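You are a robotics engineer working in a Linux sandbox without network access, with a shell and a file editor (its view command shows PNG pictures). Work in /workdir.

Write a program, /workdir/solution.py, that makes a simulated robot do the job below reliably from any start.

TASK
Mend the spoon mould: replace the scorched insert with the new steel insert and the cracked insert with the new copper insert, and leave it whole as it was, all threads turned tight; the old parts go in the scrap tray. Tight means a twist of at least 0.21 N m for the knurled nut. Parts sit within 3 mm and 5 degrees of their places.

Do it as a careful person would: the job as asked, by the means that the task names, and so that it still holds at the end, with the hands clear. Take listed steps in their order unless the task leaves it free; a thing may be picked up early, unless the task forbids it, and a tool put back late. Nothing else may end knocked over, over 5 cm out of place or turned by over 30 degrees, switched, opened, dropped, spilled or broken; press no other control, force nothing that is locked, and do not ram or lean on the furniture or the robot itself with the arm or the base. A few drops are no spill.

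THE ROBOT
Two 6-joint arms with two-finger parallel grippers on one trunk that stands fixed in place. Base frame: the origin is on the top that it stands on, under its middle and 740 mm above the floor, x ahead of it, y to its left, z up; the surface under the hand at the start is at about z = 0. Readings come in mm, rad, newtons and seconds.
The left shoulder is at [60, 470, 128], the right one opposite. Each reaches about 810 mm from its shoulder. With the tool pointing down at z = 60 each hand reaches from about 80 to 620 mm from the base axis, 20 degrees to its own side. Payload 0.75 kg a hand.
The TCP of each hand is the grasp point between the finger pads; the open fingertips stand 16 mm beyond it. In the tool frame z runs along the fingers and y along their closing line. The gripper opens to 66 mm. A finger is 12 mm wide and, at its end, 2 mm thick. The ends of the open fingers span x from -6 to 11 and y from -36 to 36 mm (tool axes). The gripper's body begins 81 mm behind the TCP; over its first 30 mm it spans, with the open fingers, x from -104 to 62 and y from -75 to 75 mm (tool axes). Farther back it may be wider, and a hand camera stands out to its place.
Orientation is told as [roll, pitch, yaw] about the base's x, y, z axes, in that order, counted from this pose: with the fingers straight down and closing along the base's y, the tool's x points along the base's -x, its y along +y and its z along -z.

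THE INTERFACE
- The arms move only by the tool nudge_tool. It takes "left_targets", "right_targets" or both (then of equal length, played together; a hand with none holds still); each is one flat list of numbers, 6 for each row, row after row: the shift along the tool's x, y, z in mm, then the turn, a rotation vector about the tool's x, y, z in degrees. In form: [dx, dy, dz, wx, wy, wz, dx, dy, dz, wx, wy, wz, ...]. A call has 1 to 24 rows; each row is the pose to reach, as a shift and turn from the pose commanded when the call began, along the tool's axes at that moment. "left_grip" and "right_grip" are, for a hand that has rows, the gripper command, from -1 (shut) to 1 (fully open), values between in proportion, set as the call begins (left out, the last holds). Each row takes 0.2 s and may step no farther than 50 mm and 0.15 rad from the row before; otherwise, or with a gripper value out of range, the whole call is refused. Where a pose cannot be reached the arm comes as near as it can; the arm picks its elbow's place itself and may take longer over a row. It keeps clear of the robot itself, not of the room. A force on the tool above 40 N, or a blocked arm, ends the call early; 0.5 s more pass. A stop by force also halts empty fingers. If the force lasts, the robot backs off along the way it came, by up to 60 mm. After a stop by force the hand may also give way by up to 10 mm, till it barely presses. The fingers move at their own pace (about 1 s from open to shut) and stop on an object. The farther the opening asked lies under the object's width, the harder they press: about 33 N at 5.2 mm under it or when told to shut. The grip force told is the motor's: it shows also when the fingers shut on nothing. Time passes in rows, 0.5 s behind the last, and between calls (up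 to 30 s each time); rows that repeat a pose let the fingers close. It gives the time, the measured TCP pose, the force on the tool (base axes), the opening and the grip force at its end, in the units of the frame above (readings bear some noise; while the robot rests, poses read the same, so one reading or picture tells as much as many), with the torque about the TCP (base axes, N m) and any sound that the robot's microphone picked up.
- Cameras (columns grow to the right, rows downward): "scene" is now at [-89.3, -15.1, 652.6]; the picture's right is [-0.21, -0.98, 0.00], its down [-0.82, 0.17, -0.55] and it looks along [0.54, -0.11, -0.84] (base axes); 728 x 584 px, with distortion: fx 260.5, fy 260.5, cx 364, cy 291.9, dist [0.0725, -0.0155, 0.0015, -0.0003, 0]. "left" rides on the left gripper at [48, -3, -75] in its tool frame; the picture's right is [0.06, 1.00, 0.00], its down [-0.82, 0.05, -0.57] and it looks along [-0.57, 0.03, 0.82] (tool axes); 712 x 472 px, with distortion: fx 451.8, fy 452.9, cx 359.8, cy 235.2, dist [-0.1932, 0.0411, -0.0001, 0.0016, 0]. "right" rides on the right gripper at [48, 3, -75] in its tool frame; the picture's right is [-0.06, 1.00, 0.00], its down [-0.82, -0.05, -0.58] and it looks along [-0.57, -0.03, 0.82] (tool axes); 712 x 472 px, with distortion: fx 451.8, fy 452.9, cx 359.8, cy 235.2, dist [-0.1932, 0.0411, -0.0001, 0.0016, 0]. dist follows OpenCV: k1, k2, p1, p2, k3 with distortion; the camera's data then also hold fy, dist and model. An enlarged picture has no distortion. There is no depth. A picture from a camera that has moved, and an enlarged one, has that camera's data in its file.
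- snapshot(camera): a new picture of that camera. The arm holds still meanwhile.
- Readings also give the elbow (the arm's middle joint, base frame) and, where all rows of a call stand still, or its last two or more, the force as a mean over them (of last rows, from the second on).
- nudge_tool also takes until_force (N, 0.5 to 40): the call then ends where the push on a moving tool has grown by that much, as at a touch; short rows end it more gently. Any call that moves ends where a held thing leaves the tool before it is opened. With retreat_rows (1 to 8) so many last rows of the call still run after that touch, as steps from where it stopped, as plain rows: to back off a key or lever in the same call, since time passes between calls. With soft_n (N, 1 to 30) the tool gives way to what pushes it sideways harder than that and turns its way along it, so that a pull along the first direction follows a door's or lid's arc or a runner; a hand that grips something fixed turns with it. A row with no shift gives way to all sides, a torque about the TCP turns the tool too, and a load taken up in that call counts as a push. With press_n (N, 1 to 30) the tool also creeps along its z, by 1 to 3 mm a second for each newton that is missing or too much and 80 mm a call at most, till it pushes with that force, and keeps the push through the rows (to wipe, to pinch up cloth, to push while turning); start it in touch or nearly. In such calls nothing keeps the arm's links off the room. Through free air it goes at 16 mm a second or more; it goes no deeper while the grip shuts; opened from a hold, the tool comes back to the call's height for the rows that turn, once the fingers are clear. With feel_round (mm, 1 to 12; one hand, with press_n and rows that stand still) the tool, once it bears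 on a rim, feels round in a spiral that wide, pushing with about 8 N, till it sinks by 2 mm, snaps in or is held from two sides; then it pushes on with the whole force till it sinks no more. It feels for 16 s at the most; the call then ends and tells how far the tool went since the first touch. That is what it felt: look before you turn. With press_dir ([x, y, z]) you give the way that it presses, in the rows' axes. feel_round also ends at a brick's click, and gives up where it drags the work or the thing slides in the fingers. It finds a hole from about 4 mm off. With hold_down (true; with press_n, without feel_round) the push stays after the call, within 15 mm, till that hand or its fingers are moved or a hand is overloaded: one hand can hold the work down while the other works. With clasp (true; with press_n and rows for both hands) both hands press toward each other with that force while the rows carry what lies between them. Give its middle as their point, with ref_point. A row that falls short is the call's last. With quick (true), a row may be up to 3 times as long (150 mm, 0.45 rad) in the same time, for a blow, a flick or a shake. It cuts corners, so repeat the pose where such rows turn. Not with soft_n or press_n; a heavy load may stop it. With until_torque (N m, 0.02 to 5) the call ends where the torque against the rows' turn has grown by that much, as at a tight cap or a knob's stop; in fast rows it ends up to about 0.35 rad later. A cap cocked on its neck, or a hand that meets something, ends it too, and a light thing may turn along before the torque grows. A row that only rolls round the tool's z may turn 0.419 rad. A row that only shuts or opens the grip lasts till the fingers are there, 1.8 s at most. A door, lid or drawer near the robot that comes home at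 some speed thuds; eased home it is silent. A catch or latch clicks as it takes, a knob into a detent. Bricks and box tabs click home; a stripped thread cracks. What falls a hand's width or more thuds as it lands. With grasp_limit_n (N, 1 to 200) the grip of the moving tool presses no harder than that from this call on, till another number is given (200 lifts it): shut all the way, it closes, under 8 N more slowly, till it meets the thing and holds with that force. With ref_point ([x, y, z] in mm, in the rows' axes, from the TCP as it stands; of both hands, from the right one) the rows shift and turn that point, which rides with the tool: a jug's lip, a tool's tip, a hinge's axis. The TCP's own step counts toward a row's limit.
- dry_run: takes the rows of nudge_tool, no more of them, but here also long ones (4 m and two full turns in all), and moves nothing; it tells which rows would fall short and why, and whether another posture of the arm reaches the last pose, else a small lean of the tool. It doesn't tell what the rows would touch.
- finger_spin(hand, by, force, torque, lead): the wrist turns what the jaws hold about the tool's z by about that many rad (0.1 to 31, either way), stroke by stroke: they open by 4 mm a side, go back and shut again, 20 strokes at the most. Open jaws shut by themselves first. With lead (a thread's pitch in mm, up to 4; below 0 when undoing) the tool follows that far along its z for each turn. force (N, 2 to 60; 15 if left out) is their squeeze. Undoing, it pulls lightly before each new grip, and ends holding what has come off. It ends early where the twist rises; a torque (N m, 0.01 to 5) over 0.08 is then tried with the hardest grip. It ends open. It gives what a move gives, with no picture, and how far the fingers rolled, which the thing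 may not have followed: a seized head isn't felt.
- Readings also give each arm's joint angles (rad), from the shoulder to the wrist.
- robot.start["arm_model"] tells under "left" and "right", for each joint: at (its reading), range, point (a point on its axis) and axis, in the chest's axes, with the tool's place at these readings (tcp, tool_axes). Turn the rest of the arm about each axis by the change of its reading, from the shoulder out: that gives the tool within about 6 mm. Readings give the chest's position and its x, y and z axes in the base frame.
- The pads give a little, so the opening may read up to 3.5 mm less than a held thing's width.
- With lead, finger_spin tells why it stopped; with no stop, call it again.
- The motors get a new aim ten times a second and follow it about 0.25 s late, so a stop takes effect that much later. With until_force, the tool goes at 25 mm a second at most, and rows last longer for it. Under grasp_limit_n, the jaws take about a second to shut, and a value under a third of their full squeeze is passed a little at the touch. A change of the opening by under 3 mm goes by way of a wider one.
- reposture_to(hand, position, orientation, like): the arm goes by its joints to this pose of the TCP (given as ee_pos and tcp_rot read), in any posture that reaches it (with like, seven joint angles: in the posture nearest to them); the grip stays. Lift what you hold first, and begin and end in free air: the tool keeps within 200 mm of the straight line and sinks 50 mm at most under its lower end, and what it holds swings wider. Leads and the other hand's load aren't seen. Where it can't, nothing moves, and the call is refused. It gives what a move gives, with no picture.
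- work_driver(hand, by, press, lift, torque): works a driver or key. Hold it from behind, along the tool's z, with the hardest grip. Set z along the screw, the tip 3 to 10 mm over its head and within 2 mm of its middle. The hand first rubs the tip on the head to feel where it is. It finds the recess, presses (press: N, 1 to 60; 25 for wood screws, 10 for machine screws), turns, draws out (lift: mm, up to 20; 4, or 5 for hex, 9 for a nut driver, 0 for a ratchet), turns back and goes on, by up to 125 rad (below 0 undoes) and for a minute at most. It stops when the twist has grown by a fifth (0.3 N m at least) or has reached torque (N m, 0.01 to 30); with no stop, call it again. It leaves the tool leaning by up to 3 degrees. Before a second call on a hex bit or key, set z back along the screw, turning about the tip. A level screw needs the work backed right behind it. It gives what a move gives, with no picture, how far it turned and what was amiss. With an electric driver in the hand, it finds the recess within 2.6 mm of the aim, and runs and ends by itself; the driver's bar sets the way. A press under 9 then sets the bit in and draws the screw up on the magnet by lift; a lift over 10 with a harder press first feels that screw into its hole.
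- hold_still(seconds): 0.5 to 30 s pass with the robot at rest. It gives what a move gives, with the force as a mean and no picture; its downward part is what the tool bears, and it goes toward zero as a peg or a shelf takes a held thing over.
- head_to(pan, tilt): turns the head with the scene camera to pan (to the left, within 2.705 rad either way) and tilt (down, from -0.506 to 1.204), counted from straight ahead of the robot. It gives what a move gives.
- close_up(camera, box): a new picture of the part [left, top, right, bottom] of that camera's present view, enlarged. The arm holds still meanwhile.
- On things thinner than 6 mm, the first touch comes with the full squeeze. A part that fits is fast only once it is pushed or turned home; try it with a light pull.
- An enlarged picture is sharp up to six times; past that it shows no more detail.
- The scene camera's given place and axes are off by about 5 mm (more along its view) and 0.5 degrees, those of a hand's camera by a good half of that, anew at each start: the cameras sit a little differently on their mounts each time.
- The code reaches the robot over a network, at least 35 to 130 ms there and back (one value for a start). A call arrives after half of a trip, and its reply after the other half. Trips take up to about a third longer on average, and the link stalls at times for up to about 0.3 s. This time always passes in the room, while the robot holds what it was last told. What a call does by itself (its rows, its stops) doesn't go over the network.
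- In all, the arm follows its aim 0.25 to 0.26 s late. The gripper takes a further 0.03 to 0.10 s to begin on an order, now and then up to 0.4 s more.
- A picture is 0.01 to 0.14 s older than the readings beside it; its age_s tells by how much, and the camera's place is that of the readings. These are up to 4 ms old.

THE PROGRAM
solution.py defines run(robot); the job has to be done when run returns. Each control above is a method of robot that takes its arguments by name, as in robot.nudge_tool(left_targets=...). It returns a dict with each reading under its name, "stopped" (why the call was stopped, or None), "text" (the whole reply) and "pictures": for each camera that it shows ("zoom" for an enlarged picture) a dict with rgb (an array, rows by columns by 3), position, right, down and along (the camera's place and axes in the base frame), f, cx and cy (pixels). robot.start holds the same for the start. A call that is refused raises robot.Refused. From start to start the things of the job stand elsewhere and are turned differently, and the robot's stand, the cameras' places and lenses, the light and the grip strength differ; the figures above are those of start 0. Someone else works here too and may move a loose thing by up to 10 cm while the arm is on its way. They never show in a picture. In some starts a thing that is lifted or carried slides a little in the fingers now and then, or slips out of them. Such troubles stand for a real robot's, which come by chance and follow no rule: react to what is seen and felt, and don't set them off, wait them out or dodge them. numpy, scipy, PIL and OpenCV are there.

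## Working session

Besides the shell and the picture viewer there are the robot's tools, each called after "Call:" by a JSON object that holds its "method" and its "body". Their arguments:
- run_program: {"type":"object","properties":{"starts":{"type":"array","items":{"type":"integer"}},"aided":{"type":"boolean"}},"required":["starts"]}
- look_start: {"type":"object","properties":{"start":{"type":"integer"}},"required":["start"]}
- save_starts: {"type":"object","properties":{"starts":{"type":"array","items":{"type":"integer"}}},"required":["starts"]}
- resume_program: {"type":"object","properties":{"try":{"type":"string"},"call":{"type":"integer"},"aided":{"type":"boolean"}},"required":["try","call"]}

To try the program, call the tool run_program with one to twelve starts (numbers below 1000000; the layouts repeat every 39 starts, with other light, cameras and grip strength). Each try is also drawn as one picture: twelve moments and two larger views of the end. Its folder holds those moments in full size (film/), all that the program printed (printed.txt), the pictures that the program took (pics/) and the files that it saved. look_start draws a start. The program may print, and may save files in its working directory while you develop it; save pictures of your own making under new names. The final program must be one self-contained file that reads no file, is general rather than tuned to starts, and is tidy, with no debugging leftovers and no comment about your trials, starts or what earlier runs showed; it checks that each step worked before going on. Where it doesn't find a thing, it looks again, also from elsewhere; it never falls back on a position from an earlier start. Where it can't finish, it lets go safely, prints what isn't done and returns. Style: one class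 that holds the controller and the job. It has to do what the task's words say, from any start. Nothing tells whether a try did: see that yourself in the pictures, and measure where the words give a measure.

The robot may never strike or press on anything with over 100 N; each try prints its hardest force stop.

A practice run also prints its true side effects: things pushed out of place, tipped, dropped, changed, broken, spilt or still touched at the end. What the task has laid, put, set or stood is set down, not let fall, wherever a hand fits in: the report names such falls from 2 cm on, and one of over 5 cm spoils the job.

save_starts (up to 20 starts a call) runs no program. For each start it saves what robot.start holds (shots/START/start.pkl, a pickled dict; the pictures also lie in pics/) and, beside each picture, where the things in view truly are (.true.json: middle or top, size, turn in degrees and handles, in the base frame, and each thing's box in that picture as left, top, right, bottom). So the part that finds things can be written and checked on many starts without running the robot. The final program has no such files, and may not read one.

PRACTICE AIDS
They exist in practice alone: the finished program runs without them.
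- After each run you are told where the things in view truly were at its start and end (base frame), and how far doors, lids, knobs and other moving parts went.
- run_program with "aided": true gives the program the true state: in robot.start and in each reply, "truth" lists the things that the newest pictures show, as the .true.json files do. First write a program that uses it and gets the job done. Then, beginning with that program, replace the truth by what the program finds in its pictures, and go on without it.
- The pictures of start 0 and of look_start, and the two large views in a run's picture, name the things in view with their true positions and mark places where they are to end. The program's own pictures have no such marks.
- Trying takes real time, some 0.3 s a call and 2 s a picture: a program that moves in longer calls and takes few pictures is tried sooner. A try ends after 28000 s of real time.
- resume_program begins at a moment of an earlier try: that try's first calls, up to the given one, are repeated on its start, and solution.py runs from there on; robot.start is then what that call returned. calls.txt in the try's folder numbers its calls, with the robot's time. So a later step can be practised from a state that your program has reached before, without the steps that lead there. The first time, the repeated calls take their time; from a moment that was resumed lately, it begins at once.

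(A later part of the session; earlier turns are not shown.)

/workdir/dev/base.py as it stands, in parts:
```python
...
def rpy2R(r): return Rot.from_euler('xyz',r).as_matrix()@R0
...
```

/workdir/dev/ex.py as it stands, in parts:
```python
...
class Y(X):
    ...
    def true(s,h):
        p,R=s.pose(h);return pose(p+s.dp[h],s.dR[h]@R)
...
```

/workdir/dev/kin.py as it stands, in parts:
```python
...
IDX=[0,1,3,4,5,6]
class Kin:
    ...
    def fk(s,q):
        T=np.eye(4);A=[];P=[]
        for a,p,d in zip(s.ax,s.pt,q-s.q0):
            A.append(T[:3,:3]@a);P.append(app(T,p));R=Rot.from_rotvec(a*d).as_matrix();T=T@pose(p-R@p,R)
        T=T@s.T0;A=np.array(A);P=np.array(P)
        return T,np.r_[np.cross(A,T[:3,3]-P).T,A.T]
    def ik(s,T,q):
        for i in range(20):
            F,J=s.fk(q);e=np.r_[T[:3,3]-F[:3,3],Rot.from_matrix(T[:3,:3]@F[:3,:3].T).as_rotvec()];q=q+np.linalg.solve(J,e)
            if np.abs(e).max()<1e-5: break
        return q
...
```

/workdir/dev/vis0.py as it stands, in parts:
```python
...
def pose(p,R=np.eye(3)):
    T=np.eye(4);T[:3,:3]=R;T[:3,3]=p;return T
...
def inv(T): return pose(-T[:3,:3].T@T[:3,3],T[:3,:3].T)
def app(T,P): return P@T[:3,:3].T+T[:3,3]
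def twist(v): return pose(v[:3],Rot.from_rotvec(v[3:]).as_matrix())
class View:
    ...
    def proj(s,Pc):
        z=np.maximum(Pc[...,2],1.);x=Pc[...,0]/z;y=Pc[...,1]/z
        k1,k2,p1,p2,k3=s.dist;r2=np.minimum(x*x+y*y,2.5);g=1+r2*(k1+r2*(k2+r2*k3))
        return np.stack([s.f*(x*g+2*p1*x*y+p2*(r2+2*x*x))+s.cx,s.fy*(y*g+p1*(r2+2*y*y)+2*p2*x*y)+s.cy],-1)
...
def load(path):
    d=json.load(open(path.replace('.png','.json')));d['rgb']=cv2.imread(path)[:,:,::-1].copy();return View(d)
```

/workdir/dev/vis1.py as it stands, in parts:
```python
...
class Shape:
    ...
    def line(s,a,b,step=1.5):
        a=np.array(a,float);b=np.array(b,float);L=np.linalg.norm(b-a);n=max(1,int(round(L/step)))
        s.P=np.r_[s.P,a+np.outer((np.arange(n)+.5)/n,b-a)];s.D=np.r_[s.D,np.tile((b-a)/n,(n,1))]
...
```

```bash
cd /workdir/dev; cat > id3.py <<'E'
from kin import *
from scipy.optimize import least_squares
np.set_printoptions(suppress=True,linewidth=220,precision=2)
for run in ('010_start6','010_start2'):
    st,log=pickle.load(open(f'../runs/{run}/log.pkl','rb'));h='right';K=Kin(st,h)
    C=pose(st[h+'_ee_pos'],rpy2R(st[h+'_tcp_rot']));QC=[];QM=[];QR=[];JJ=[];PM=[]
    for n,k,r,p in log:
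        if n=='hold_still': print(r[h+'_joint angles'],r[h+'_ee_pos'],r[h+'_tcp_rot']);continue
        if n!='nudge_tool':continue
        row=np.array(k[h+'_targets'][-6:]);C=C@twist(np.r_[row[:3],np.radians(row[3:])])
        q=np.array(r[h+'_joint angles'])[IDX];F,J=K.fk(q);Tm=pose(r[h+'_ee_pos'],rpy2R(r[h+'_tcp_rot']))
        QC.append(K.ik(C,q));QM.append(K.ik(Tm,q));QR.append(q);JJ.append(J);PM.append(np.r_[F[:3,3]-Tm[:3,3],1000*Rot.from_matrix(F[:3,:3]@Tm[:3,:3].T).as_rotvec()])
    QC,QM,QR,JJ,PM=[np.array(a)[1:92] for a in (QC,QM,QR,JJ,PM)]
    print('qm-qraw sd',1000*(QM-QR).std(0),'fk-read sd',PM.std(0))
    def model(p):
        b,d=p[:6]/1000,p[6:]/1000;q=QM[0].copy();o=[]
        for c in QC: q=np.clip(q,c-b-d,c-b+d);o.append(q)
        return np.array(o)
    for nm,Q in (('pose',QM),('raw',QR)):
        f=lambda p:(np.einsum('nij,nj->ni',JJ,model(p)-Q)*[1,1,1,150,150,150]).ravel()
        s=least_squares(f,np.r_[(QC-Q).mean(0)*1000,3,15,5,2,3,3],diff_step=1e-2)
        R=np.einsum('nij,nj->ni',JJ,model(s.x)-Q)*[1,1,1,1000,1000,1000]
        print(nm,s.x,'res',R.std(0),'joint res',1000*(model(s.x)-Q).std(0))
    print(np.c_[1000*np.diff(QC,axis=0),1000*np.diff(QR,axis=0)][60:80].round(0))
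E
python3 id3.py
```

```text
[1.035, -0.04, 0.0, 2.033, 0.253, 1.031, -0.398] [200.1, -149.9, 113.4] [0.175, -0.184, 1.298]
[1.035, -0.04, 0.0, 2.033, 0.251, 1.031, -0.398] [200.1, -149.9, 113.6] [0.175, -0.184, 1.298]
[1.035, -0.04, 0.0, 2.033, 0.251, 1.031, -0.398] [200.2, -149.9, 113.9] [0.175, -0.185, 1.298]
qm-qraw sd [0.64 0.84 1.03 0.95 1.   1.15] fk-read sd [0.23 0.23 0.29 1.12 0.97 0.96]
pose [-5.55 -8.9  -4.38 15.25  1.08 -8.71  2.71 15.49  5.7   2.    2.59  2.87] res [0.47 0.51 0.81 2.27 2.79 2.85] joint res [1.59 2.68 2.05 2.78 2.83 3.65]
raw [-5.16 -9.46 -3.2  15.28  0.41 -8.55  2.63 15.14  5.58  1.94  2.37  2.75] res [0.47 0.52 0.89 2.38 2.75 2.94] joint res [1.63 2.72 2.16 2.71 2.84 3.71]
[[ -5.   9.  -2.   4.  -3.  -9.   0.   0.   0.   2.  -5. -13.]
 [ -5.   9.  -2.   4.  -3.  -9.  -5.   0.   0.   0.  -3.  -3.]
 [ -5.   9.  -2.   4.  -3.  -9.  -7.   0.   0.   7.  -4. -11.]
 [ -5.   9.  -2.   4.  -3.  -9.  -5.   9.   0.   2.  -5.  -8.]
 [ -5.   9.  -2.   3.  -3.  -9.  -2.   9.   0.   3.   0.  -5.]
 [ -5.   9.  -2.   3.  -3.  -9.  -7.  10.  -1.   4.  -9. -18.]
 [ -5.  -4.   9.  16.   2.  -7.  -3.   2.   0.   8.   2.   0.]
 [ -5.  -4.   9.  16.   2.  -7.  -9.   0.   7.  26.   3. -10.]
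 [ -5.  -4.   9.  16.   2.  -7.  -2.   0.   8.  11.   0.  -7.]
 [ -5.  -4.   9.  16.   2.  -7.  -7.   0.  13.  19.   0.  -9.]
 [ -5.  -4.   9.  16.   2.  -7.  -3.   0.   7.  16.   2.  -9.]
 [ -5.  -4.   9.  16.   2.  -7.  -4.   0.   8.  12.   2.   0.]
 [ -9.   1.  11.  13. -10.  -9. -12.   0.  11.  17.  -4. -12.]
 [ -9.   1.  11.  13. -10. -10.  -7.   0.   9.  11.  -8.  -9.]
 [ -9.   1.  11.  13. -10. -10.  -9.   0.  10.  12.  -7. -12.]
 [ -9.   1.  11.  13. -10. -10.  -7.   0.  10.  12. -13.  -7.]
 [ -8.   2.  11.  13. -10. -10.  -7.   0.  13.  11. -10.  -7.]
 [ -8.   2.  11.  14. -10. -11. -14.   0.  15.  21. -14. -19.]
 [  5.  -4.   5.   6.  -2.  -5.   4.  -2.   6.   2.  -3.  -5.]
 [  5.  -4.   5.   6.  -2.  -5.   3.   0.   1.  10.   1.  -7.]]
[1.025, -0.04, 0.0, 2.032, 0.26, 1.031, -0.405] [202.7, -150.3, 114.4] [0.18, -0.188, 1.29]
[1.025, -0.04, 0.0, 2.033, 0.26, 1.031, -0.405] [202.5, -150.4, 114.4] [0.18, -0.188, 1.291]
[1.025, -0.042, 0.0, 2.033, 0.26, 1.031, -0.405] [202.4, -150.4, 114.5] [0.18, -0.188, 1.291]
qm-qraw sd [0.74 0.82 0.9  0.89 0.94 0.96] fk-read sd [0.27 0.22 0.31 1.13 0.86 0.86]
pose [-5.3  -6.74 -6.7  16.74  1.88 -7.13  2.71 15.79  6.97  2.06  3.21  3.56] res [0.76 0.63 1.01 2.75 3.2  2.81] joint res [2.3  3.33 2.92 2.94 3.29 4.06]
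raw [-5.14 -6.03 -7.61 16.76  2.43 -6.97  2.69 15.77  6.76  2.13  3.2   3.61] res [0.81 0.61 1.03 2.8  3.08 2.76] joint res [2.37 3.21 2.88 2.83 3.23 4.04]
[[ -5.   9.  -2.   4.  -3.  -9.   0.  -2.   2.   0.  -7.   0.]
 [ -5.   9.  -2.   4.  -3.  -9.  -2.   0.   0.   2.  -2. -12.]
 [ -5.   9.  -2.   4.  -3.  -9. -11.   3.   0.  10.  -3. -14.]
 [ -5.   9.  -2.   4.  -3.  -9.  -3.  11.   0.   2.  -4.  -5.]
 [ -5.   9.  -2.   3.  -3.  -9.  -5.   7.   0.   2.  -1.  -7.]
 [ -5.   9.  -3.   3.  -3.  -9.   0.   9.  -2.   0.  -6.   0.]
 [ -5.  -4.   9.  16.   2.  -7.  -9.   0.   0.  19.  -1. -14.]
 [ -5.  -4.   9.  16.   2.  -7.  -5.   0.   0.  17.   5. -10.]
 [ -5.  -4.   9.  16.   2.  -7.  -4.   0.  12.  11.   0.  -7.]
 [ -5.  -4.   9.  16.   2.  -7.  -8.   0.  11.  24.   0.  -9.]
 [ -5.  -4.   9.  16.   2.  -7.  -4.   0.   3.   9.   5.  -5.]
 [ -5.  -4.   9.  16.   3.  -7.  -5.   0.  16.  17.   0. -11.]
 [ -9.   1.  11.  13. -10.  -9. -11.   0.  11.  14.  -5.  -9.]
 [ -9.   1.  11.  13. -10. -10.  -8.   0.   7.  14.  -4.  -8.]
 [ -9.   1.  11.  13. -10. -10.  -9.  -2.  10.  14. -10.  -9.]
 [ -8.   1.  11.  13. -10. -10. -12.   0.  10.  16. -12. -14.]
 [ -8.   2.  11.  13. -10. -10.  -6.   0.   9.   9.  -4. -12.]
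 [ -8.   2.  11.  14.  -9. -11.  -7.   0.  12.  12. -10.  -4.]
 [  5.  -4.   5.   6.  -2.  -5.   4.   0.   6.   2.  -5.  -3.]
 [  5.  -4.   5.   6.  -2.  -5.   5.   0.   7.   8.  -9.  -7.]]
```

```bash
cd /workdir/dev; cat > id4.py <<'E'
from kin import *
np.set_printoptions(suppress=True,linewidth=220,precision=2)
for run in ('010_start6','010_start2'):
    st,log=pickle.load(open(f'../runs/{run}/log.pkl','rb'));h='right';K=Kin(st,h)
    C=pose(st[h+'_ee_pos'],rpy2R(st[h+'_tcp_rot']));E=[];JJ=[];W=[]
    for n,k,r,p in log:
        if n!='nudge_tool':continue
        row=np.array(k[h+'_targets'][-6:]);C=C@twist(np.r_[row[:3],np.radians(row[3:])])
        q=np.array(r[h+'_joint angles'])[IDX];F,J=K.fk(q);Tm=pose(r[h+'_ee_pos'],rpy2R(r[h+'_tcp_rot']))
        E.append(K.ik(C,q)-K.ik(Tm,q));J[:3]/=1000;JJ.append(J);W.append(np.r_[r[h+'_wrist_force'],r[h+'_ft_torque']])
        if r['stopped']: print('stop',len(E),r['stopped'])
    E,JJ,W=[np.array(a)[1:92] for a in (E,JJ,W)]
    print(JJ[0]*1000)
    A=np.c_[E,np.ones(len(E))];c=np.linalg.lstsq(A,W,rcond=None)[0];print('W per mrad\n',(c[:6].T/1000).round(3),'res',(A@c-W).std(0),'sd',W.std(0))
    for nm,tau in (('Jv3',np.einsum('nij,ni->nj',JJ[:,:3,:3],W[:,:3])),('full',np.einsum('nij,ni->nj',JJ,W))):
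        c=np.linalg.lstsq(A,tau,rcond=None)[0];print(nm,'\n',c[:6].T.round(0),(A@c-tau).std(0))
E
python3 id4.py
```

```text
[[-316.26   14.98 -140.17 -165.57 -104.23    0.04]
 [ 198.74   24.28 -227.17  101.35 -170.34    0.06]
 [   0.   -373.51 -294.31   -3.     -1.97    0.  ]
 [   0.   -851.03 -851.03  511.71 -852.79   18.39]
 [   0.    525.12  525.12  829.37  522.02    0.11]
 [1000.      0.     -0.   -224.25  -15.57 -999.83]]
W per mrad
 [[ 0.27 -0.22  0.39  0.1   0.14  0.  ]
 [-0.04 -0.33  0.6  -0.09  0.23 -0.03]
 [-0.06  0.09  0.48 -0.11  0.01 -0.01]
 [-0.01 -0.   -0.01 -0.01  0.03  0.01]
 [ 0.02 -0.    0.    0.01 -0.02 -0.  ]
 [ 0.01  0.    0.    0.01 -0.   -0.  ]] res [1.22 1.62 1.23 0.12 0.09 0.03] sd [3.79 5.68 2.29 0.17 0.14 0.03]
Jv3 
 [[-123.   10.  -13.  -59.   -2.    2.]
 [ -19.  -44. -165.   14.   -5.   11.]
 [ -59.   82. -345.   10.  -82.   21.]] [0.21 0.39 0.85]
full 
 [[-117.   10.  -11.  -54.   -2.    1.]
 [  -0.  -44. -158.   23.  -38.    5.]
 [ -40.   82. -338.   19. -115.   15.]
 [ -13.    1.   11.  -12.    5.  -12.]
 [  -3.   79. -139.   14.  -86.    1.]
 [  -1.   -1.   -1.   -2.   -2.   -0.]] [0.21 0.29 0.75 0.11 0.31 0.02]
stop 94 stopped in row 14 (right hand): the arm was blocked (hand on the other arm); the commanded pose is now the measured one
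[[-313.84   14.19 -143.19 -164.6  -105.95    0.02]
 [ 200.33   22.54 -227.48  102.98 -169.4    -0.03]
 [   0.   -372.32 -293.07   -2.25   -1.15    0.  ]
 [   0.   -846.29 -846.29  518.42 -847.73   12.82]
 [   0.    532.72  532.72  823.58  530.3    -1.57]
 [1000.      0.      0.   -230.15  -11.77 -999.92]]
W per mrad
 [[ 0.11 -0.25  0.25  0.06 -0.01 -0.04]
 [-0.14 -0.36  0.38 -0.01  0.03 -0.07]
 [-0.21  0.08  0.34 -0.04 -0.12  0.01]
 [ 0.01  0.    0.   -0.01  0.04  0.01]
 [ 0.01 -0.   -0.    0.   -0.03 -0.  ]
 [ 0.   -0.   -0.    0.01 -0.01  0.  ]] res [1.6  2.12 1.69 0.16 0.13 0.04] sd [3.85 5.66 2.72 0.25 0.19 0.05]
Jv3 
 [[ -82.   16.   -4.  -35.   12.    3.]
 [  41.  -42. -118.   -4.   40.   -5.]
 [  42.   96. -230.  -18.   27.   25.]] [0.29 0.55 1.17]
full 
 [[ -77.   16.   -5.  -29.    6.    4.]
 [  38.  -43. -124.    3.  -12.  -12.]
 [  39.   95. -235.  -11.  -25.   18.]
 [  -7.    3.   11.  -11.    1.  -11.]
 [  11.   87.  -98.    3.  -55.   10.]
 [   0.    0.    1.   -4.    1.   -2.]] [0.27 0.39 1.01 0.12 0.4  0.03]
```

```bash
cd /workdir/dev; cat > id5.py <<'E'
from kin import *
np.set_printoptions(suppress=True,linewidth=220,precision=1)
st0,_=pickle.load(open('../runs/010_start6/log.pkl','rb'));h='right';K=Kin(st0,h);C=None
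for run in ('008_start6','009_start6'):
    st,log=pickle.load(open(f'../runs/{run}/log.pkl','rb'))
    for i,(n,k,r,p) in enumerate(log):
        if n!='nudge_tool':continue
        q=np.array(r[h+'_joint angles'])[IDX];Tm=pose(r[h+'_ee_pos'],rpy2R(r[h+'_tcp_rot']));qm=K.ik(Tm,q)
        if r['stopped']: C=Tm.copy();print(r['stopped']);qp=qm;continue
        if C is None: continue
        row=np.array(k[h+'_targets'][-6:]);C=C@twist(np.r_[row[:3],np.radians(row[3:])])
        if abs(row[5])<40 and (run[2]=='9' or i>len(log)-45): print(run,i,'dq',(1000*(qm-qp)).round(0),'e',(1000*(K.ik(C,q)-qm)).round(0),r[h+'_ee_pos'],r[h+'_width'],r[h+'_wrist_force'])
        qp=qm
E
python3 id5.py
```

```text
stopped in row 6 (right hand): the force on the tool changed by as much as was asked; the commanded pose now lies on the row's line, as far along as the tool got
008_start6 34 dq [ -1.  -2. -67.  -3. 101.  -5.] e [ -3. -40.  -5.   4.   1.  -4.] [263.1, -52.1, 113.5] 28.5 [-0.2, 3.6, -5.6]
008_start6 36 dq [-224. -826.  947.   14. -179. -184.] e [-12. -22.   6.   9.   5. -15.] [194.6, -287.6, 130.5] 28.5 [5.6, 8.7, -0.3]
008_start6 37 dq [ -17.  167.  188.   16. -348.  -69.] e [ -5.  17.   5.   5.  -8. -12.] [196.6, -292.1, 44.0] 28.5 [-0.2, 1.0, 5.1]
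008_start6 38 dq [  1.  44.   3.  -4. -16.  -2.] e [-1. 12. -0.  5. -4. -6.] [195.9, -294.0, 33.6] 28.5 [-2.2, -2.0, 4.3]
stopped in row 3 (right hand): the force on the tool changed by as much as was asked; the commanded pose now lies on the row's line, as far along as the tool got
008_start6 40 dq [-0. -1. -0.  2.  3.  0.] e [ 0.  1.  0. -2. -3. -0.] [194.8, -294.5, 27.6] 50.2 [2.7, 5.1, -4.7]
008_start6 41 dq [ -1. -86. -65. -10. 163.  15.] e [ 3. -7. -7. -4. -0.  5.] [194.7, -294.5, 62.3] 50.5 [1.6, -0.3, -8.3]
008_start6 43 dq [  -2. -106. -143.  -10.  248.   22.] e [  5.  -8. -11.  -4.   3.   7.] [196.7, -292.8, 124.6] 50.5 [2.2, 1.3, -6.7]
008_start6 44 dq [-1. -2. -3. -0.  5. -0.] e [ 6. -6. -7. -3. -2.  7.] [196.8, -292.9, 125.9] 66.0 [1.8, 2.0, -6.5]
008_start6 45 dq [  53.  328. -432.   -5.   48. -455.] e [ 4. 16. -8. -3. -5. -4.] [262.9, -192.3, 155.4] 66.0 [-5.5, -7.8, -3.1]
008_start6 46 dq [ -0.  27.  -6.  -1.   1. -17.] e [  4.  12.   0.  -1. -11.   4.] [264.4, -190.7, 147.7] 66.0 [-6.1, -5.2, -1.6]
008_start6 47 dq [  1.   1.   3.  -1. -10.   7.] e [ 3.  7.  5.  1. -8.  4.] [265.1, -189.7, 146.5] 66.0 [2.6, 2.2, 3.8]
008_start6 50 dq [  60.  122.  -10.   13. -115.   47.] e [  8.  18.  -6.  -1. -15.  13.] [261.3, -155.8, 105.5] 66.0 [-5.5, -8.3, -0.4]
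008_start6 51 dq [  6.  16. -15.  -1.  -7.  17.] e [  7.  13.  -2.  -3. -16.   7.] [262.8, -150.0, 103.6] 66.0 [-4.7, -9.6, -1.4]
008_start6 52 dq [ 1.  2. -2. -1. -3. -4.] e [  4.   5.   5.  -4. -14.   3.] [263.3, -148.8, 103.6] 66.0 [-0.5, -1.3, 2.4]
008_start6 54 dq [  1.  25.  53.  -7. -86.   4.] e [  2.  17.   6.   1. -11.   0.] [264.1, -150.4, 79.9] 66.0 [1.0, 0.7, 4.8]
008_start6 55 dq [-1. 12.  4.  4. -2. -1.] e [ 1. 15.  4.  1. -7. -2.] [263.0, -151.3, 74.3] 66.0 [-1.8, -2.1, 2.6]
008_start6 56 dq [ 0.  1. -1. -1.  4.  1.] e [-1. 11.  4.  3. -7. -5.] [262.7, -151.8, 73.9] 66.0 [-1.3, -0.4, 1.7]
008_start6 58 dq [-1.  1. -0.  0. -0. -2.] e [ 0. 11.  4.  3. -6. -3.] [263.1, -152.0, 73.7] 55.8 [1.2, 0.6, 5.3]
008_start6 60 dq [-2. -0. -2.  3.  6. -5.] e [ 1. -2. -5.  1.  8.  3.] [263.0, -152.4, 74.4] 55.8 [-1.0, -1.3, -10.7]
008_start6 61 dq [  0.   0. -13.  -3.  20.   3.] e [  2. -15.  -1.   1.   1.   6.] [263.3, -152.4, 77.6] 55.8 [0.0, -0.6, -10.7]
008_start6 63 dq [ 1. -1. -4. -2.  7.  2.] e [  3. -37.  -3.   3.   6.   8.] [263.3, -152.5, 78.9] 55.8 [6.5, 6.3, -16.2]
008_start6 64 dq [ -1. -21.  -2.   3.  10.  -1.] e [  4. -36.  -3.   2.   2.  12.] [262.9, -152.6, 87.5] 55.8 [6.5, 8.4, -13.9]
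008_start6 66 dq [  1.  -5. -15.  -1.  27.   2.] e [  4. -42.  -2.   1.  -4.  16.] [262.4, -152.4, 93.7] 55.8 [3.3, 4.1, -13.9]
008_start6 67 dq [-1. -4. -1. -2.  1.  3.] e [  4. -44.   0.   2. -11.  17.] [263.0, -152.5, 95.4] 55.8 [3.4, 2.9, -14.4]
008_start6 69 dq [ -1. -16. -13.  -2.  22.   6.] e [  5. -42.  -3.   4. -10.  15.] [263.3, -152.7, 105.1] 55.8 [3.7, 1.6, -15.0]
008_start6 70 dq [ 1.  0. -3. -0.  3.  2.] e [  4. -40.  -4.   5. -11.  11.] [263.1, -152.1, 106.0] 55.8 [1.5, 1.0, -14.1]
008_start6 72 dq [ -0. -13. -30.   2.  42.  11.] e [  4. -43.  -4.   4.  -7.   0.] [263.3, -151.1, 119.4] 55.8 [1.9, 2.0, -13.3]
008_start6 73 dq [ -0.  -5.  -0.   3.   2. -11.] e [  4. -40.  -5.  -1.  -5.   0.] [262.7, -151.1, 121.5] 55.8 [4.2, 5.2, -11.9]
009_start6 1 dq [ 319. -176.  176.  -24.  -28.  323.] e [  7. -36.   9.  -3. -12.   6.] [143.4, -150.2, 132.9] 55.8 [4.5, 12.9, -5.9]
009_start6 2 dq [   2.  107.  172.   19. -306.  -26.] e [ -1.  10.   5.   8. -17.  -5.] [141.4, -150.4, 53.1] 55.8 [-0.9, 1.0, -1.6]
009_start6 3 dq [ -5.  42.   3.   7. -13. -14.] e [-2. 12.  1. 11. -9. -3.] [141.7, -152.2, 39.0] 55.8 [-0.9, 0.4, -0.5]
stopped in row 7 (right hand): the force on the tool changed by as much as was asked; the commanded pose now lies on the row's line, as far along as the tool got
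009_start6 6 dq [ 1.  0. -1. -0.  8.  0.] e [-1. -0.  1.  0. -8. -0.] [141.4, -153.2, 23.6] 66.0 [-0.9, -4.0, -1.2]
009_start6 7 dq [ -2. -51. -43.  -6. 120.  10.] e [  2. -25.  -5.  -3.  -4.   5.] [140.7, -156.0, 50.0] 66.0 [1.0, 1.3, -7.7]
009_start6 9 dq [ -60. -294.   35.   -8.  244.  -37.] e [ -1. -23.   9.  -3.  -2.  -1.] [141.6, -207.9, 128.6] 66.0 [3.6, 10.4, -0.1]
009_start6 15 dq [  0.  26. -11.  -7.  -0.  14.] e [ 4.  8. -5. -7. -8.  5.] [224.1, -153.1, 129.7] 66.0 [-3.7, -8.8, -1.2]
009_start6 18 dq [ -5. -24.   0.  -1.   8. -15.] e [ -1. -33.  11.  -5. -10.   3.] [261.4, -189.3, 126.3] 66.0 [6.2, 9.4, -0.6]
009_start6 20 dq [  59.  101.  -26.    2. -104.   60.] e [  7.  10.  -7.  -7. -13.  14.] [260.2, -155.6, 97.9] 66.0 [-4.5, -8.1, 0.1]
009_start6 21 dq [ 11.  43. -21.  -1.  -8.  19.] e [ 3.  7. -6. -5. -6.  3.] [260.7, -148.0, 87.4] 66.0 [-5.5, -8.3, -0.2]
009_start6 22 dq [ 0.  3. -3.  3.  3. -9.] e [-0.  2. -0. -6. -5.  2.] [260.2, -147.5, 87.1] 66.0 [-4.3, -5.7, 0.2]
009_start6 24 dq [ -1.  32.  42. -10. -81.   4.] e [  2.   8.   9. -10. -13.  13.] [262.4, -148.6, 63.9] 66.0 [-0.1, 0.6, 3.9]
009_start6 25 dq [ 2.  8.  9. -8. -9. 14.] e [  2.   6.  10.  -6. -12.   9.] [262.0, -150.6, 58.4] 66.0 [-0.5, -0.6, 3.4]
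009_start6 26 dq [ 2.  1.  0.  2. -1.  3.] e [  1.   2.  11.  -4. -11.   2.] [261.1, -150.1, 57.8] 66.0 [-0.1, -2.3, 2.9]
009_start6 28 dq [-2. -1.  2. -3. -5. -3.] e [ 4.  3.  9. -2. -6.  5.] [262.4, -150.6, 57.6] 55.8 [2.2, 1.6, 3.0]
009_start6 30 dq [ 1. -0. -7. -1. 13. -1.] e [  4. -14.   4.   3.  12.   4.] [262.3, -150.6, 59.6] 55.8 [4.8, 5.7, -8.3]
009_start6 31 dq [ -1.   1. -10.   1.  17.  -1.] e [  6. -30.   7.   8.  14.   5.] [262.5, -150.6, 61.8] 55.8 [10.0, 9.8, -13.8]
009_start6 33 dq [ -1. -14. -10.   2.  24.  -0.] e [  8. -46.   8.   9.  17.   7.] [262.1, -150.8, 69.6] 55.8 [15.2, 13.0, -14.4]
009_start6 34 dq [ -1. -17.  -1.   2.   8.  -1.] e [ 12. -45.  11.   9.  12.  11.] [262.0, -150.9, 76.3] 55.8 [16.8, 17.0, -12.6]
009_start6 36 dq [ -1. -17. -14.   2.  31.  -3.] e [ 16. -47.   4.   5.  21.  21.] [261.7, -151.3, 86.4] 55.8 [14.3, 13.0, -17.6]
009_start6 37 dq [  1.  -3. -10.  -4.  18.   6.] e [ 20. -47.   8.   5.  12.  24.] [261.8, -151.5, 90.2] 55.8 [15.0, 11.3, -17.0]
009_start6 39 dq [  6. -22. -19. -11.  36.  14.] e [ 17. -44.   3.  15.  14.  16.] [261.1, -151.8, 103.6] 55.8 [14.6, 11.4, -12.0]
009_start6 40 dq [-1.  0. -1.  2.  2. -1.] e [ 15. -42.  -1.  23.  13.   9.] [261.0, -151.8, 103.9] 55.8 [13.1, 7.7, -15.4]
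009_start6 42 dq [  3. -14. -25.  13.  56. -32.] e [  9. -43. -10.  17.   4.  38.] [256.1, -152.4, 116.3] 55.8 [6.3, 0.8, -13.9]
009_start6 43 dq [-7. -1. -9. -0.  4. 26.] e [ 11. -43.  -9.  11.  -8.  40.] [259.2, -152.3, 119.0] 55.8 [4.7, -1.3, -13.0]
stopped in row 5 (right hand): the arm was blocked (hand on something outside); the commanded pose is now the measured one
009_start6 47 dq [ 462.  -22.  368.   -3. -334.  521.] e [12. -6. 20. 22. -6.  1.] [50.3, -195.0, 42.3] 55.8 [-0.2, 1.0, 2.5]
009_start6 48 dq [ 12.   0.  25.  22. -13.   4.] e [ 13. -12.  15.  23.  -0.  -1.] [44.1, -202.5, 36.4] 55.8 [1.1, 4.1, 1.4]
stopped in row 5 (right hand): the force on the tool changed by as much as was asked; the commanded pose now lies on the row's line, as far along as the tool got
009_start6 51 dq [ 0. -0.  0.  1. 12. -0.] e [ -0.   0.  -0.  -1. -12.   0.] [42.4, -204.2, 28.7] 66.0 [1.7, -4.0, -2.0]
009_start6 52 dq [ -5. -48. -50.  -1. 119.  -3.] e [ -1. -20.  -5.  -4.  -8.   3.] [43.4, -204.1, 52.5] 66.0 [-2.0, 1.5, -8.6]
009_start6 54 dq [  -0. -333.   20.   -4.  299.   13.] e [ 10. -20.   5.  -6.  -4.  10.] [45.4, -258.1, 126.1] 66.0 [0.7, 7.9, -1.4]
009_start6 61 dq [  64.  209. -193.   -9.   -2.   86.] e [  6.   5. -11.  -9. -11.  11.] [222.3, -93.2, 119.6] 66.0 [-5.1, -9.7, -1.5]
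009_start6 63 dq [-144. -283.  390.   -1.  -88. -155.] e [ -2. -38.  17.  -3. -17.  -0.] [221.9, -203.3, 112.0] 66.0 [6.5, 9.6, -0.1]
009_start6 67 dq [ 173.  196. -266.  -17.   40.  172.] e [  6.   3. -12.  -9.  -2.  10.] [260.0, -153.8, 137.5] 66.0 [-6.1, -8.7, -2.1]
```

```bash
cd /workdir/dev; cat > lay.py <<'E'
import json,numpy as np,cv2,glob
ims=[]
for s in range(20):
    T={}
    for f in glob.glob(f'../shots/{s}/pics/*.true.json'):
        d=json.load(open(f));d=d if isinstance(d,list) else d.get('things',d)
        for t in d: T[t['name']+str(t.get('centre'))]=t
    if s==0: print([t for t in T.values() if t['name'] in('mould leaflet','scrap tray','steel insert','mould scrap')])
    im=np.full((360,560,3),255,np.uint8);px=lambda p:(int(250-p[1]*.5),int(320-p[0]*.5))
    cv2.circle(im,px((0,0)),22,(0,0,0),1)
    for y in(-470,470): cv2.circle(im,px((60,y)),58,(0,0,0),1);cv2.circle(im,px((60,y)),270,(200,200,200),1)
    for t in T.values():
        if 'centre' not in t or 'size' not in t: continue
        c=np.array(t['centre'][:2]);a=np.radians(t.get('yaw',0));R=np.array([[np.cos(a),-np.sin(a)],[np.sin(a),np.cos(a)]]);sx,sy=t['size'][:2]
        P=c+np.array([[1,1],[1,-1],[-1,-1],[-1,1]])*[sx/2,sy/2]@R.T
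        col={'steel insert':(90,90,90),'copper insert':(0,128,255),'scrap tray':(0,0,255),'service board':(0,160,0),'mould bolster':(255,0,0),'mould leaflet':(200,0,200)}.get(t['name'],(180,180,180))
        cv2.polylines(im,[np.array([px(p) for p in P])],True,col,1,cv2.LINE_AA)
        if 'insert' in t['name']: cv2.line(im,px(c),px(c+R[:,0]*36),col,2);cv2.putText(im,str(t.get('tilt')),px(c+[0,-40]),0,.4,col)
    cv2.putText(im,str(s),(5,20),0,.7,(0,0,0));cv2.rectangle(im,(0,0),(559,359),(0,0,0));ims.append(im)
cv2.imwrite('m.png',np.vstack([np.hstack(ims[i:i+4]) for i in range(0,20,4)]))
E
python3 lay.py
```

```text
[{'name': 'steel insert', 'centre': [464.0, 137.0, 11.0], 'size': [72.0, 42.0, 23.0], 'yaw': 76.0, 'tilt': 0, 'foot_top_z': [0.0, 23.0], 'box': [-18, 69, 35, 133]}, {'name': 'mould scrap', 'top': [301.0, -399.0, 10.0], 'size': [124.0, 164.0], 'yaw': -89.0}, {'name': 'scrap tray', 'centre': [301.0, -399.0, 21.0], 'size': [130.0, 170.0, 30.0], 'yaw': -89.0, 'tilt': 0, 'foot_top_z': [6.0, 36.0]}, {'name': 'mould leaflet', 'centre': [509.0, -171.0, 133.0], 'size': [420.0, 193.0, 265.0], 'yaw': -90.0, 'tilt': 0, 'foot_top_z': [0.0, 265.0]}]
```

View /workdir/dev/m.png

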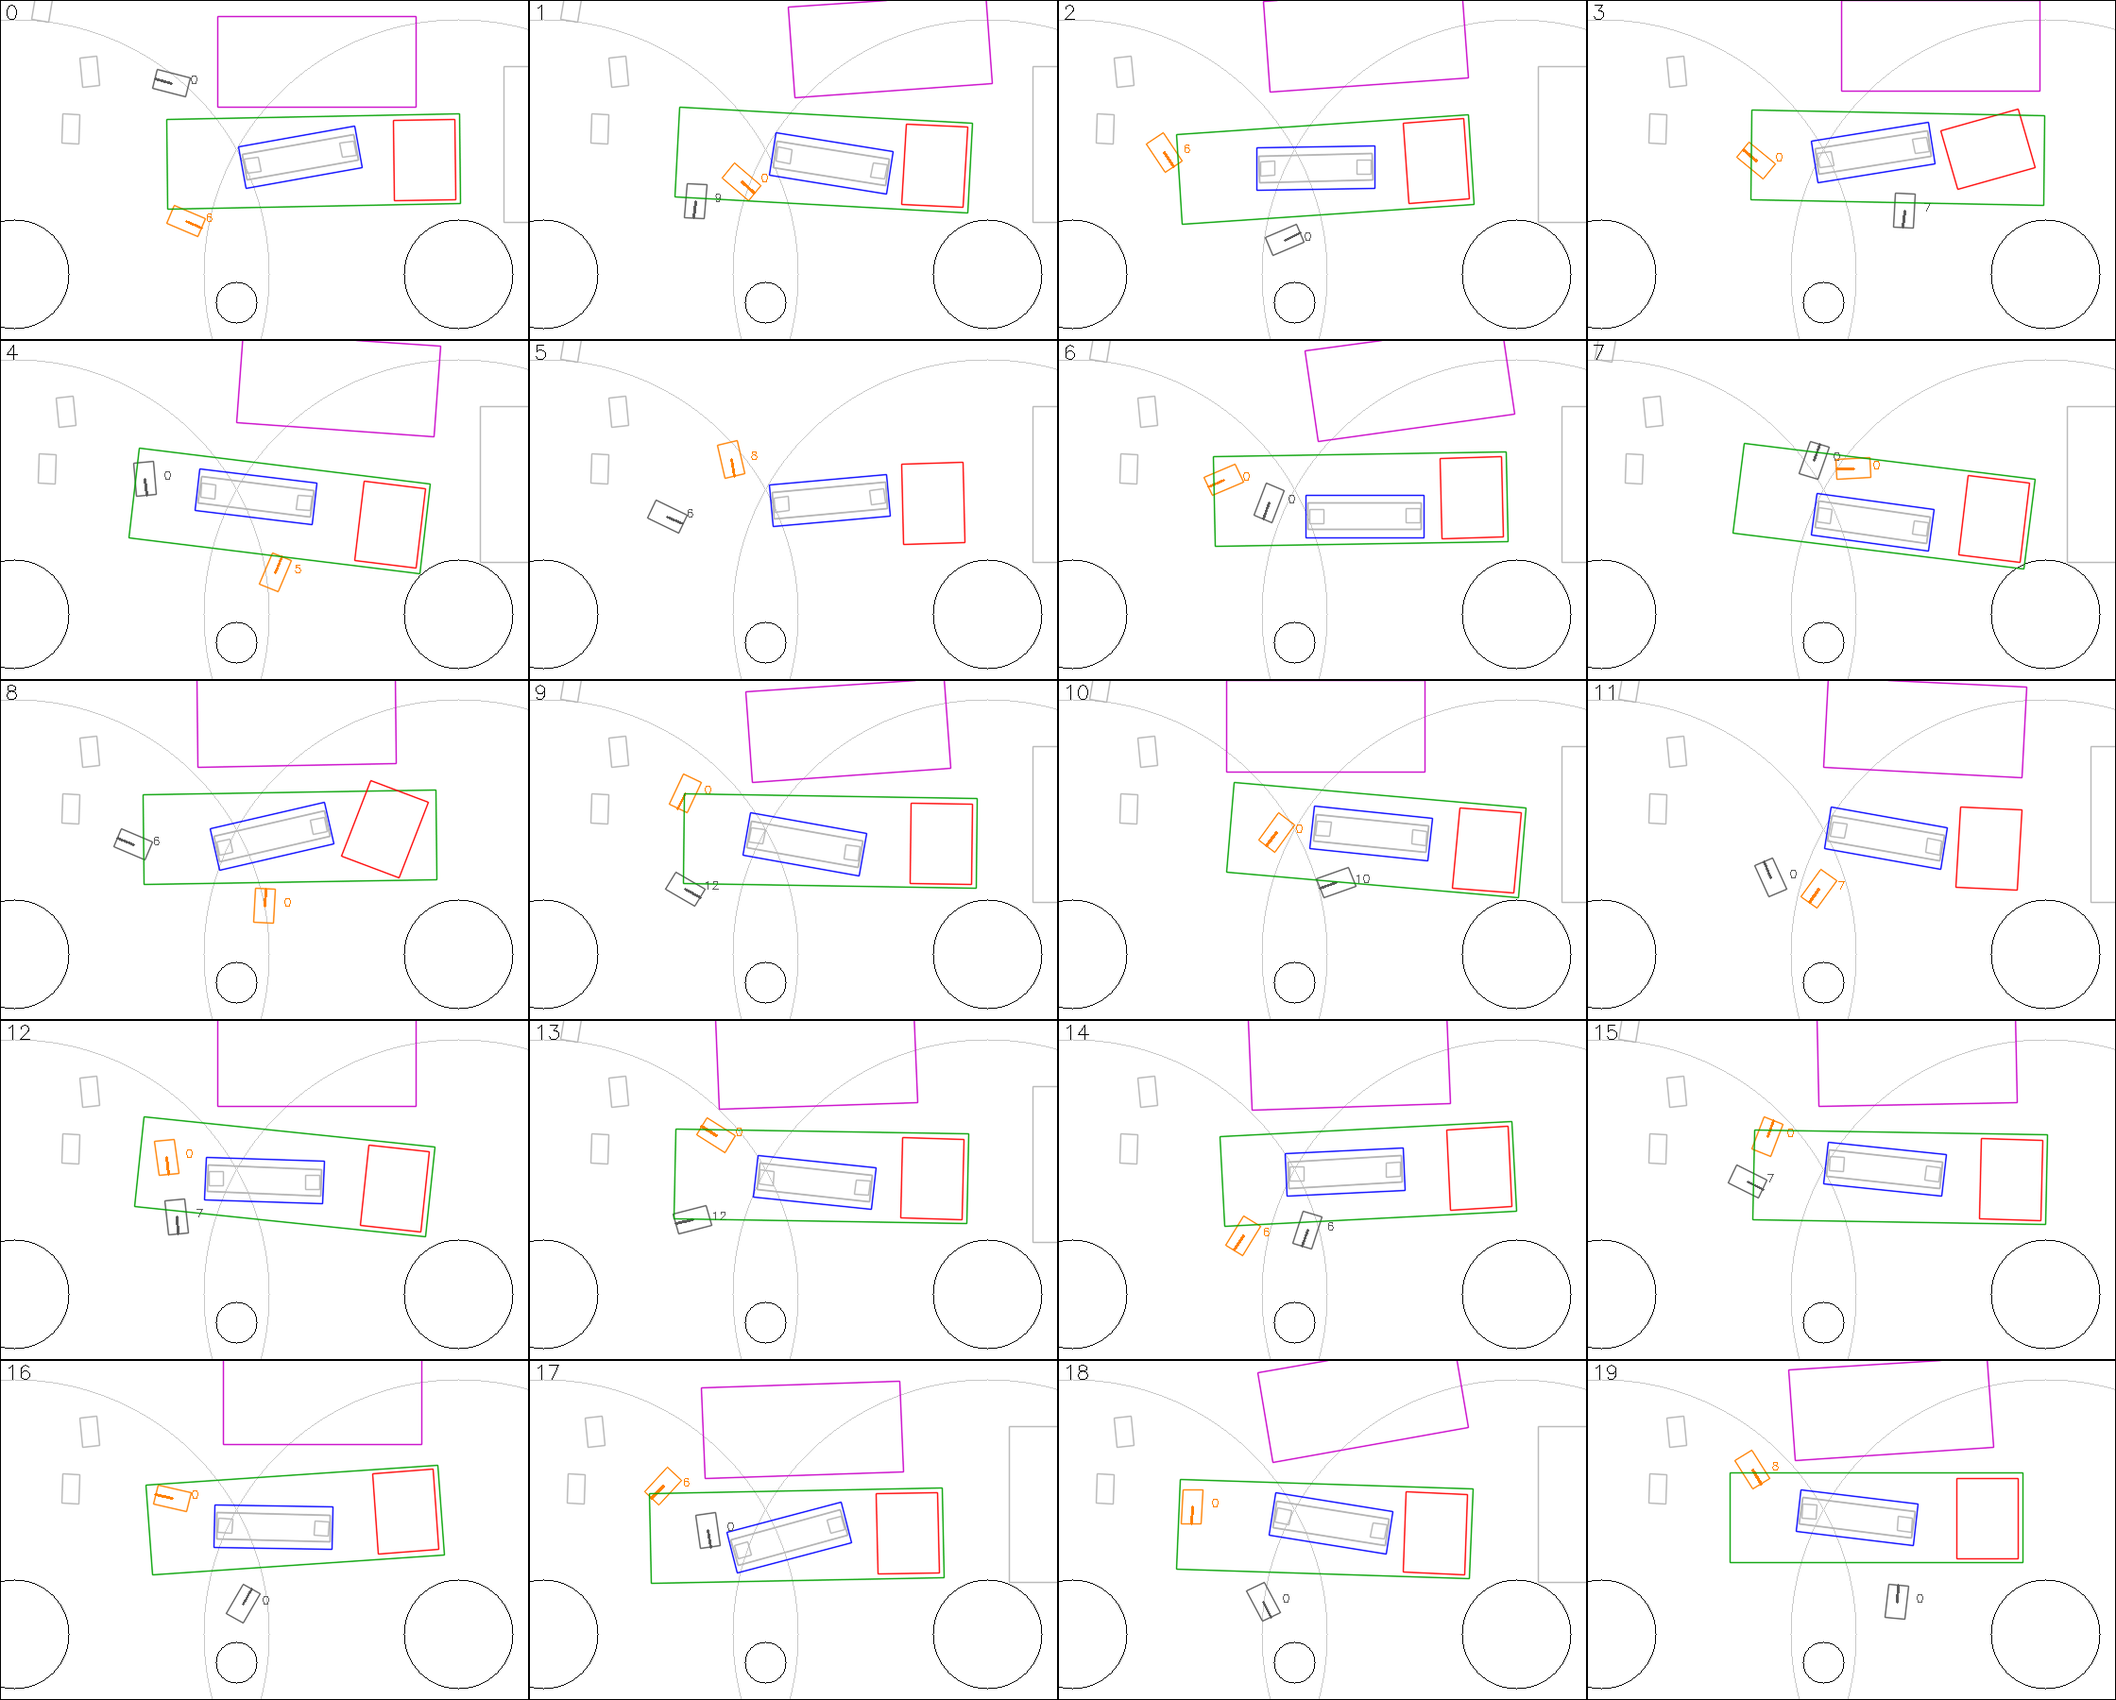

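```bash
cd /workdir/dev; cat > top.py <<'E'
from vis0 import *
ims=[]
for s in (0,1,2,4,7,9,13,17):
    v=View(pickle.load(open(f'../shots/{s}/start.pkl','rb'))['pictures']['scene'])
    X,Y=np.meshgrid(np.arange(560,-200,-2.),np.arange(560,-560,-2.),indexing='ij')
    uv=v.proj(app(inv(v.T),np.stack([X,Y,0*X],-1))).astype(np.float32)
    im=cv2.remap(v.rgb,uv[...,0],uv[...,1],cv2.INTER_CUBIC)
    for x in range(-100,501,100): cv2.line(im,(0,(560-x)//2),(560,(560-x)//2),(255,255,0) if x else (255,0,0),1)
    for y in range(-500,501,100): cv2.line(im,((560-y)//2,0),((560-y)//2,380),(255,255,0) if y else (255,0,0),1)
    ims.append(im[:,:,::-1])
cv2.imwrite('m.png',np.vstack([np.hstack(ims[i:i+2]) for i in range(0,8,2)]))
E
python3 top.py
```

```text
(no output)
```

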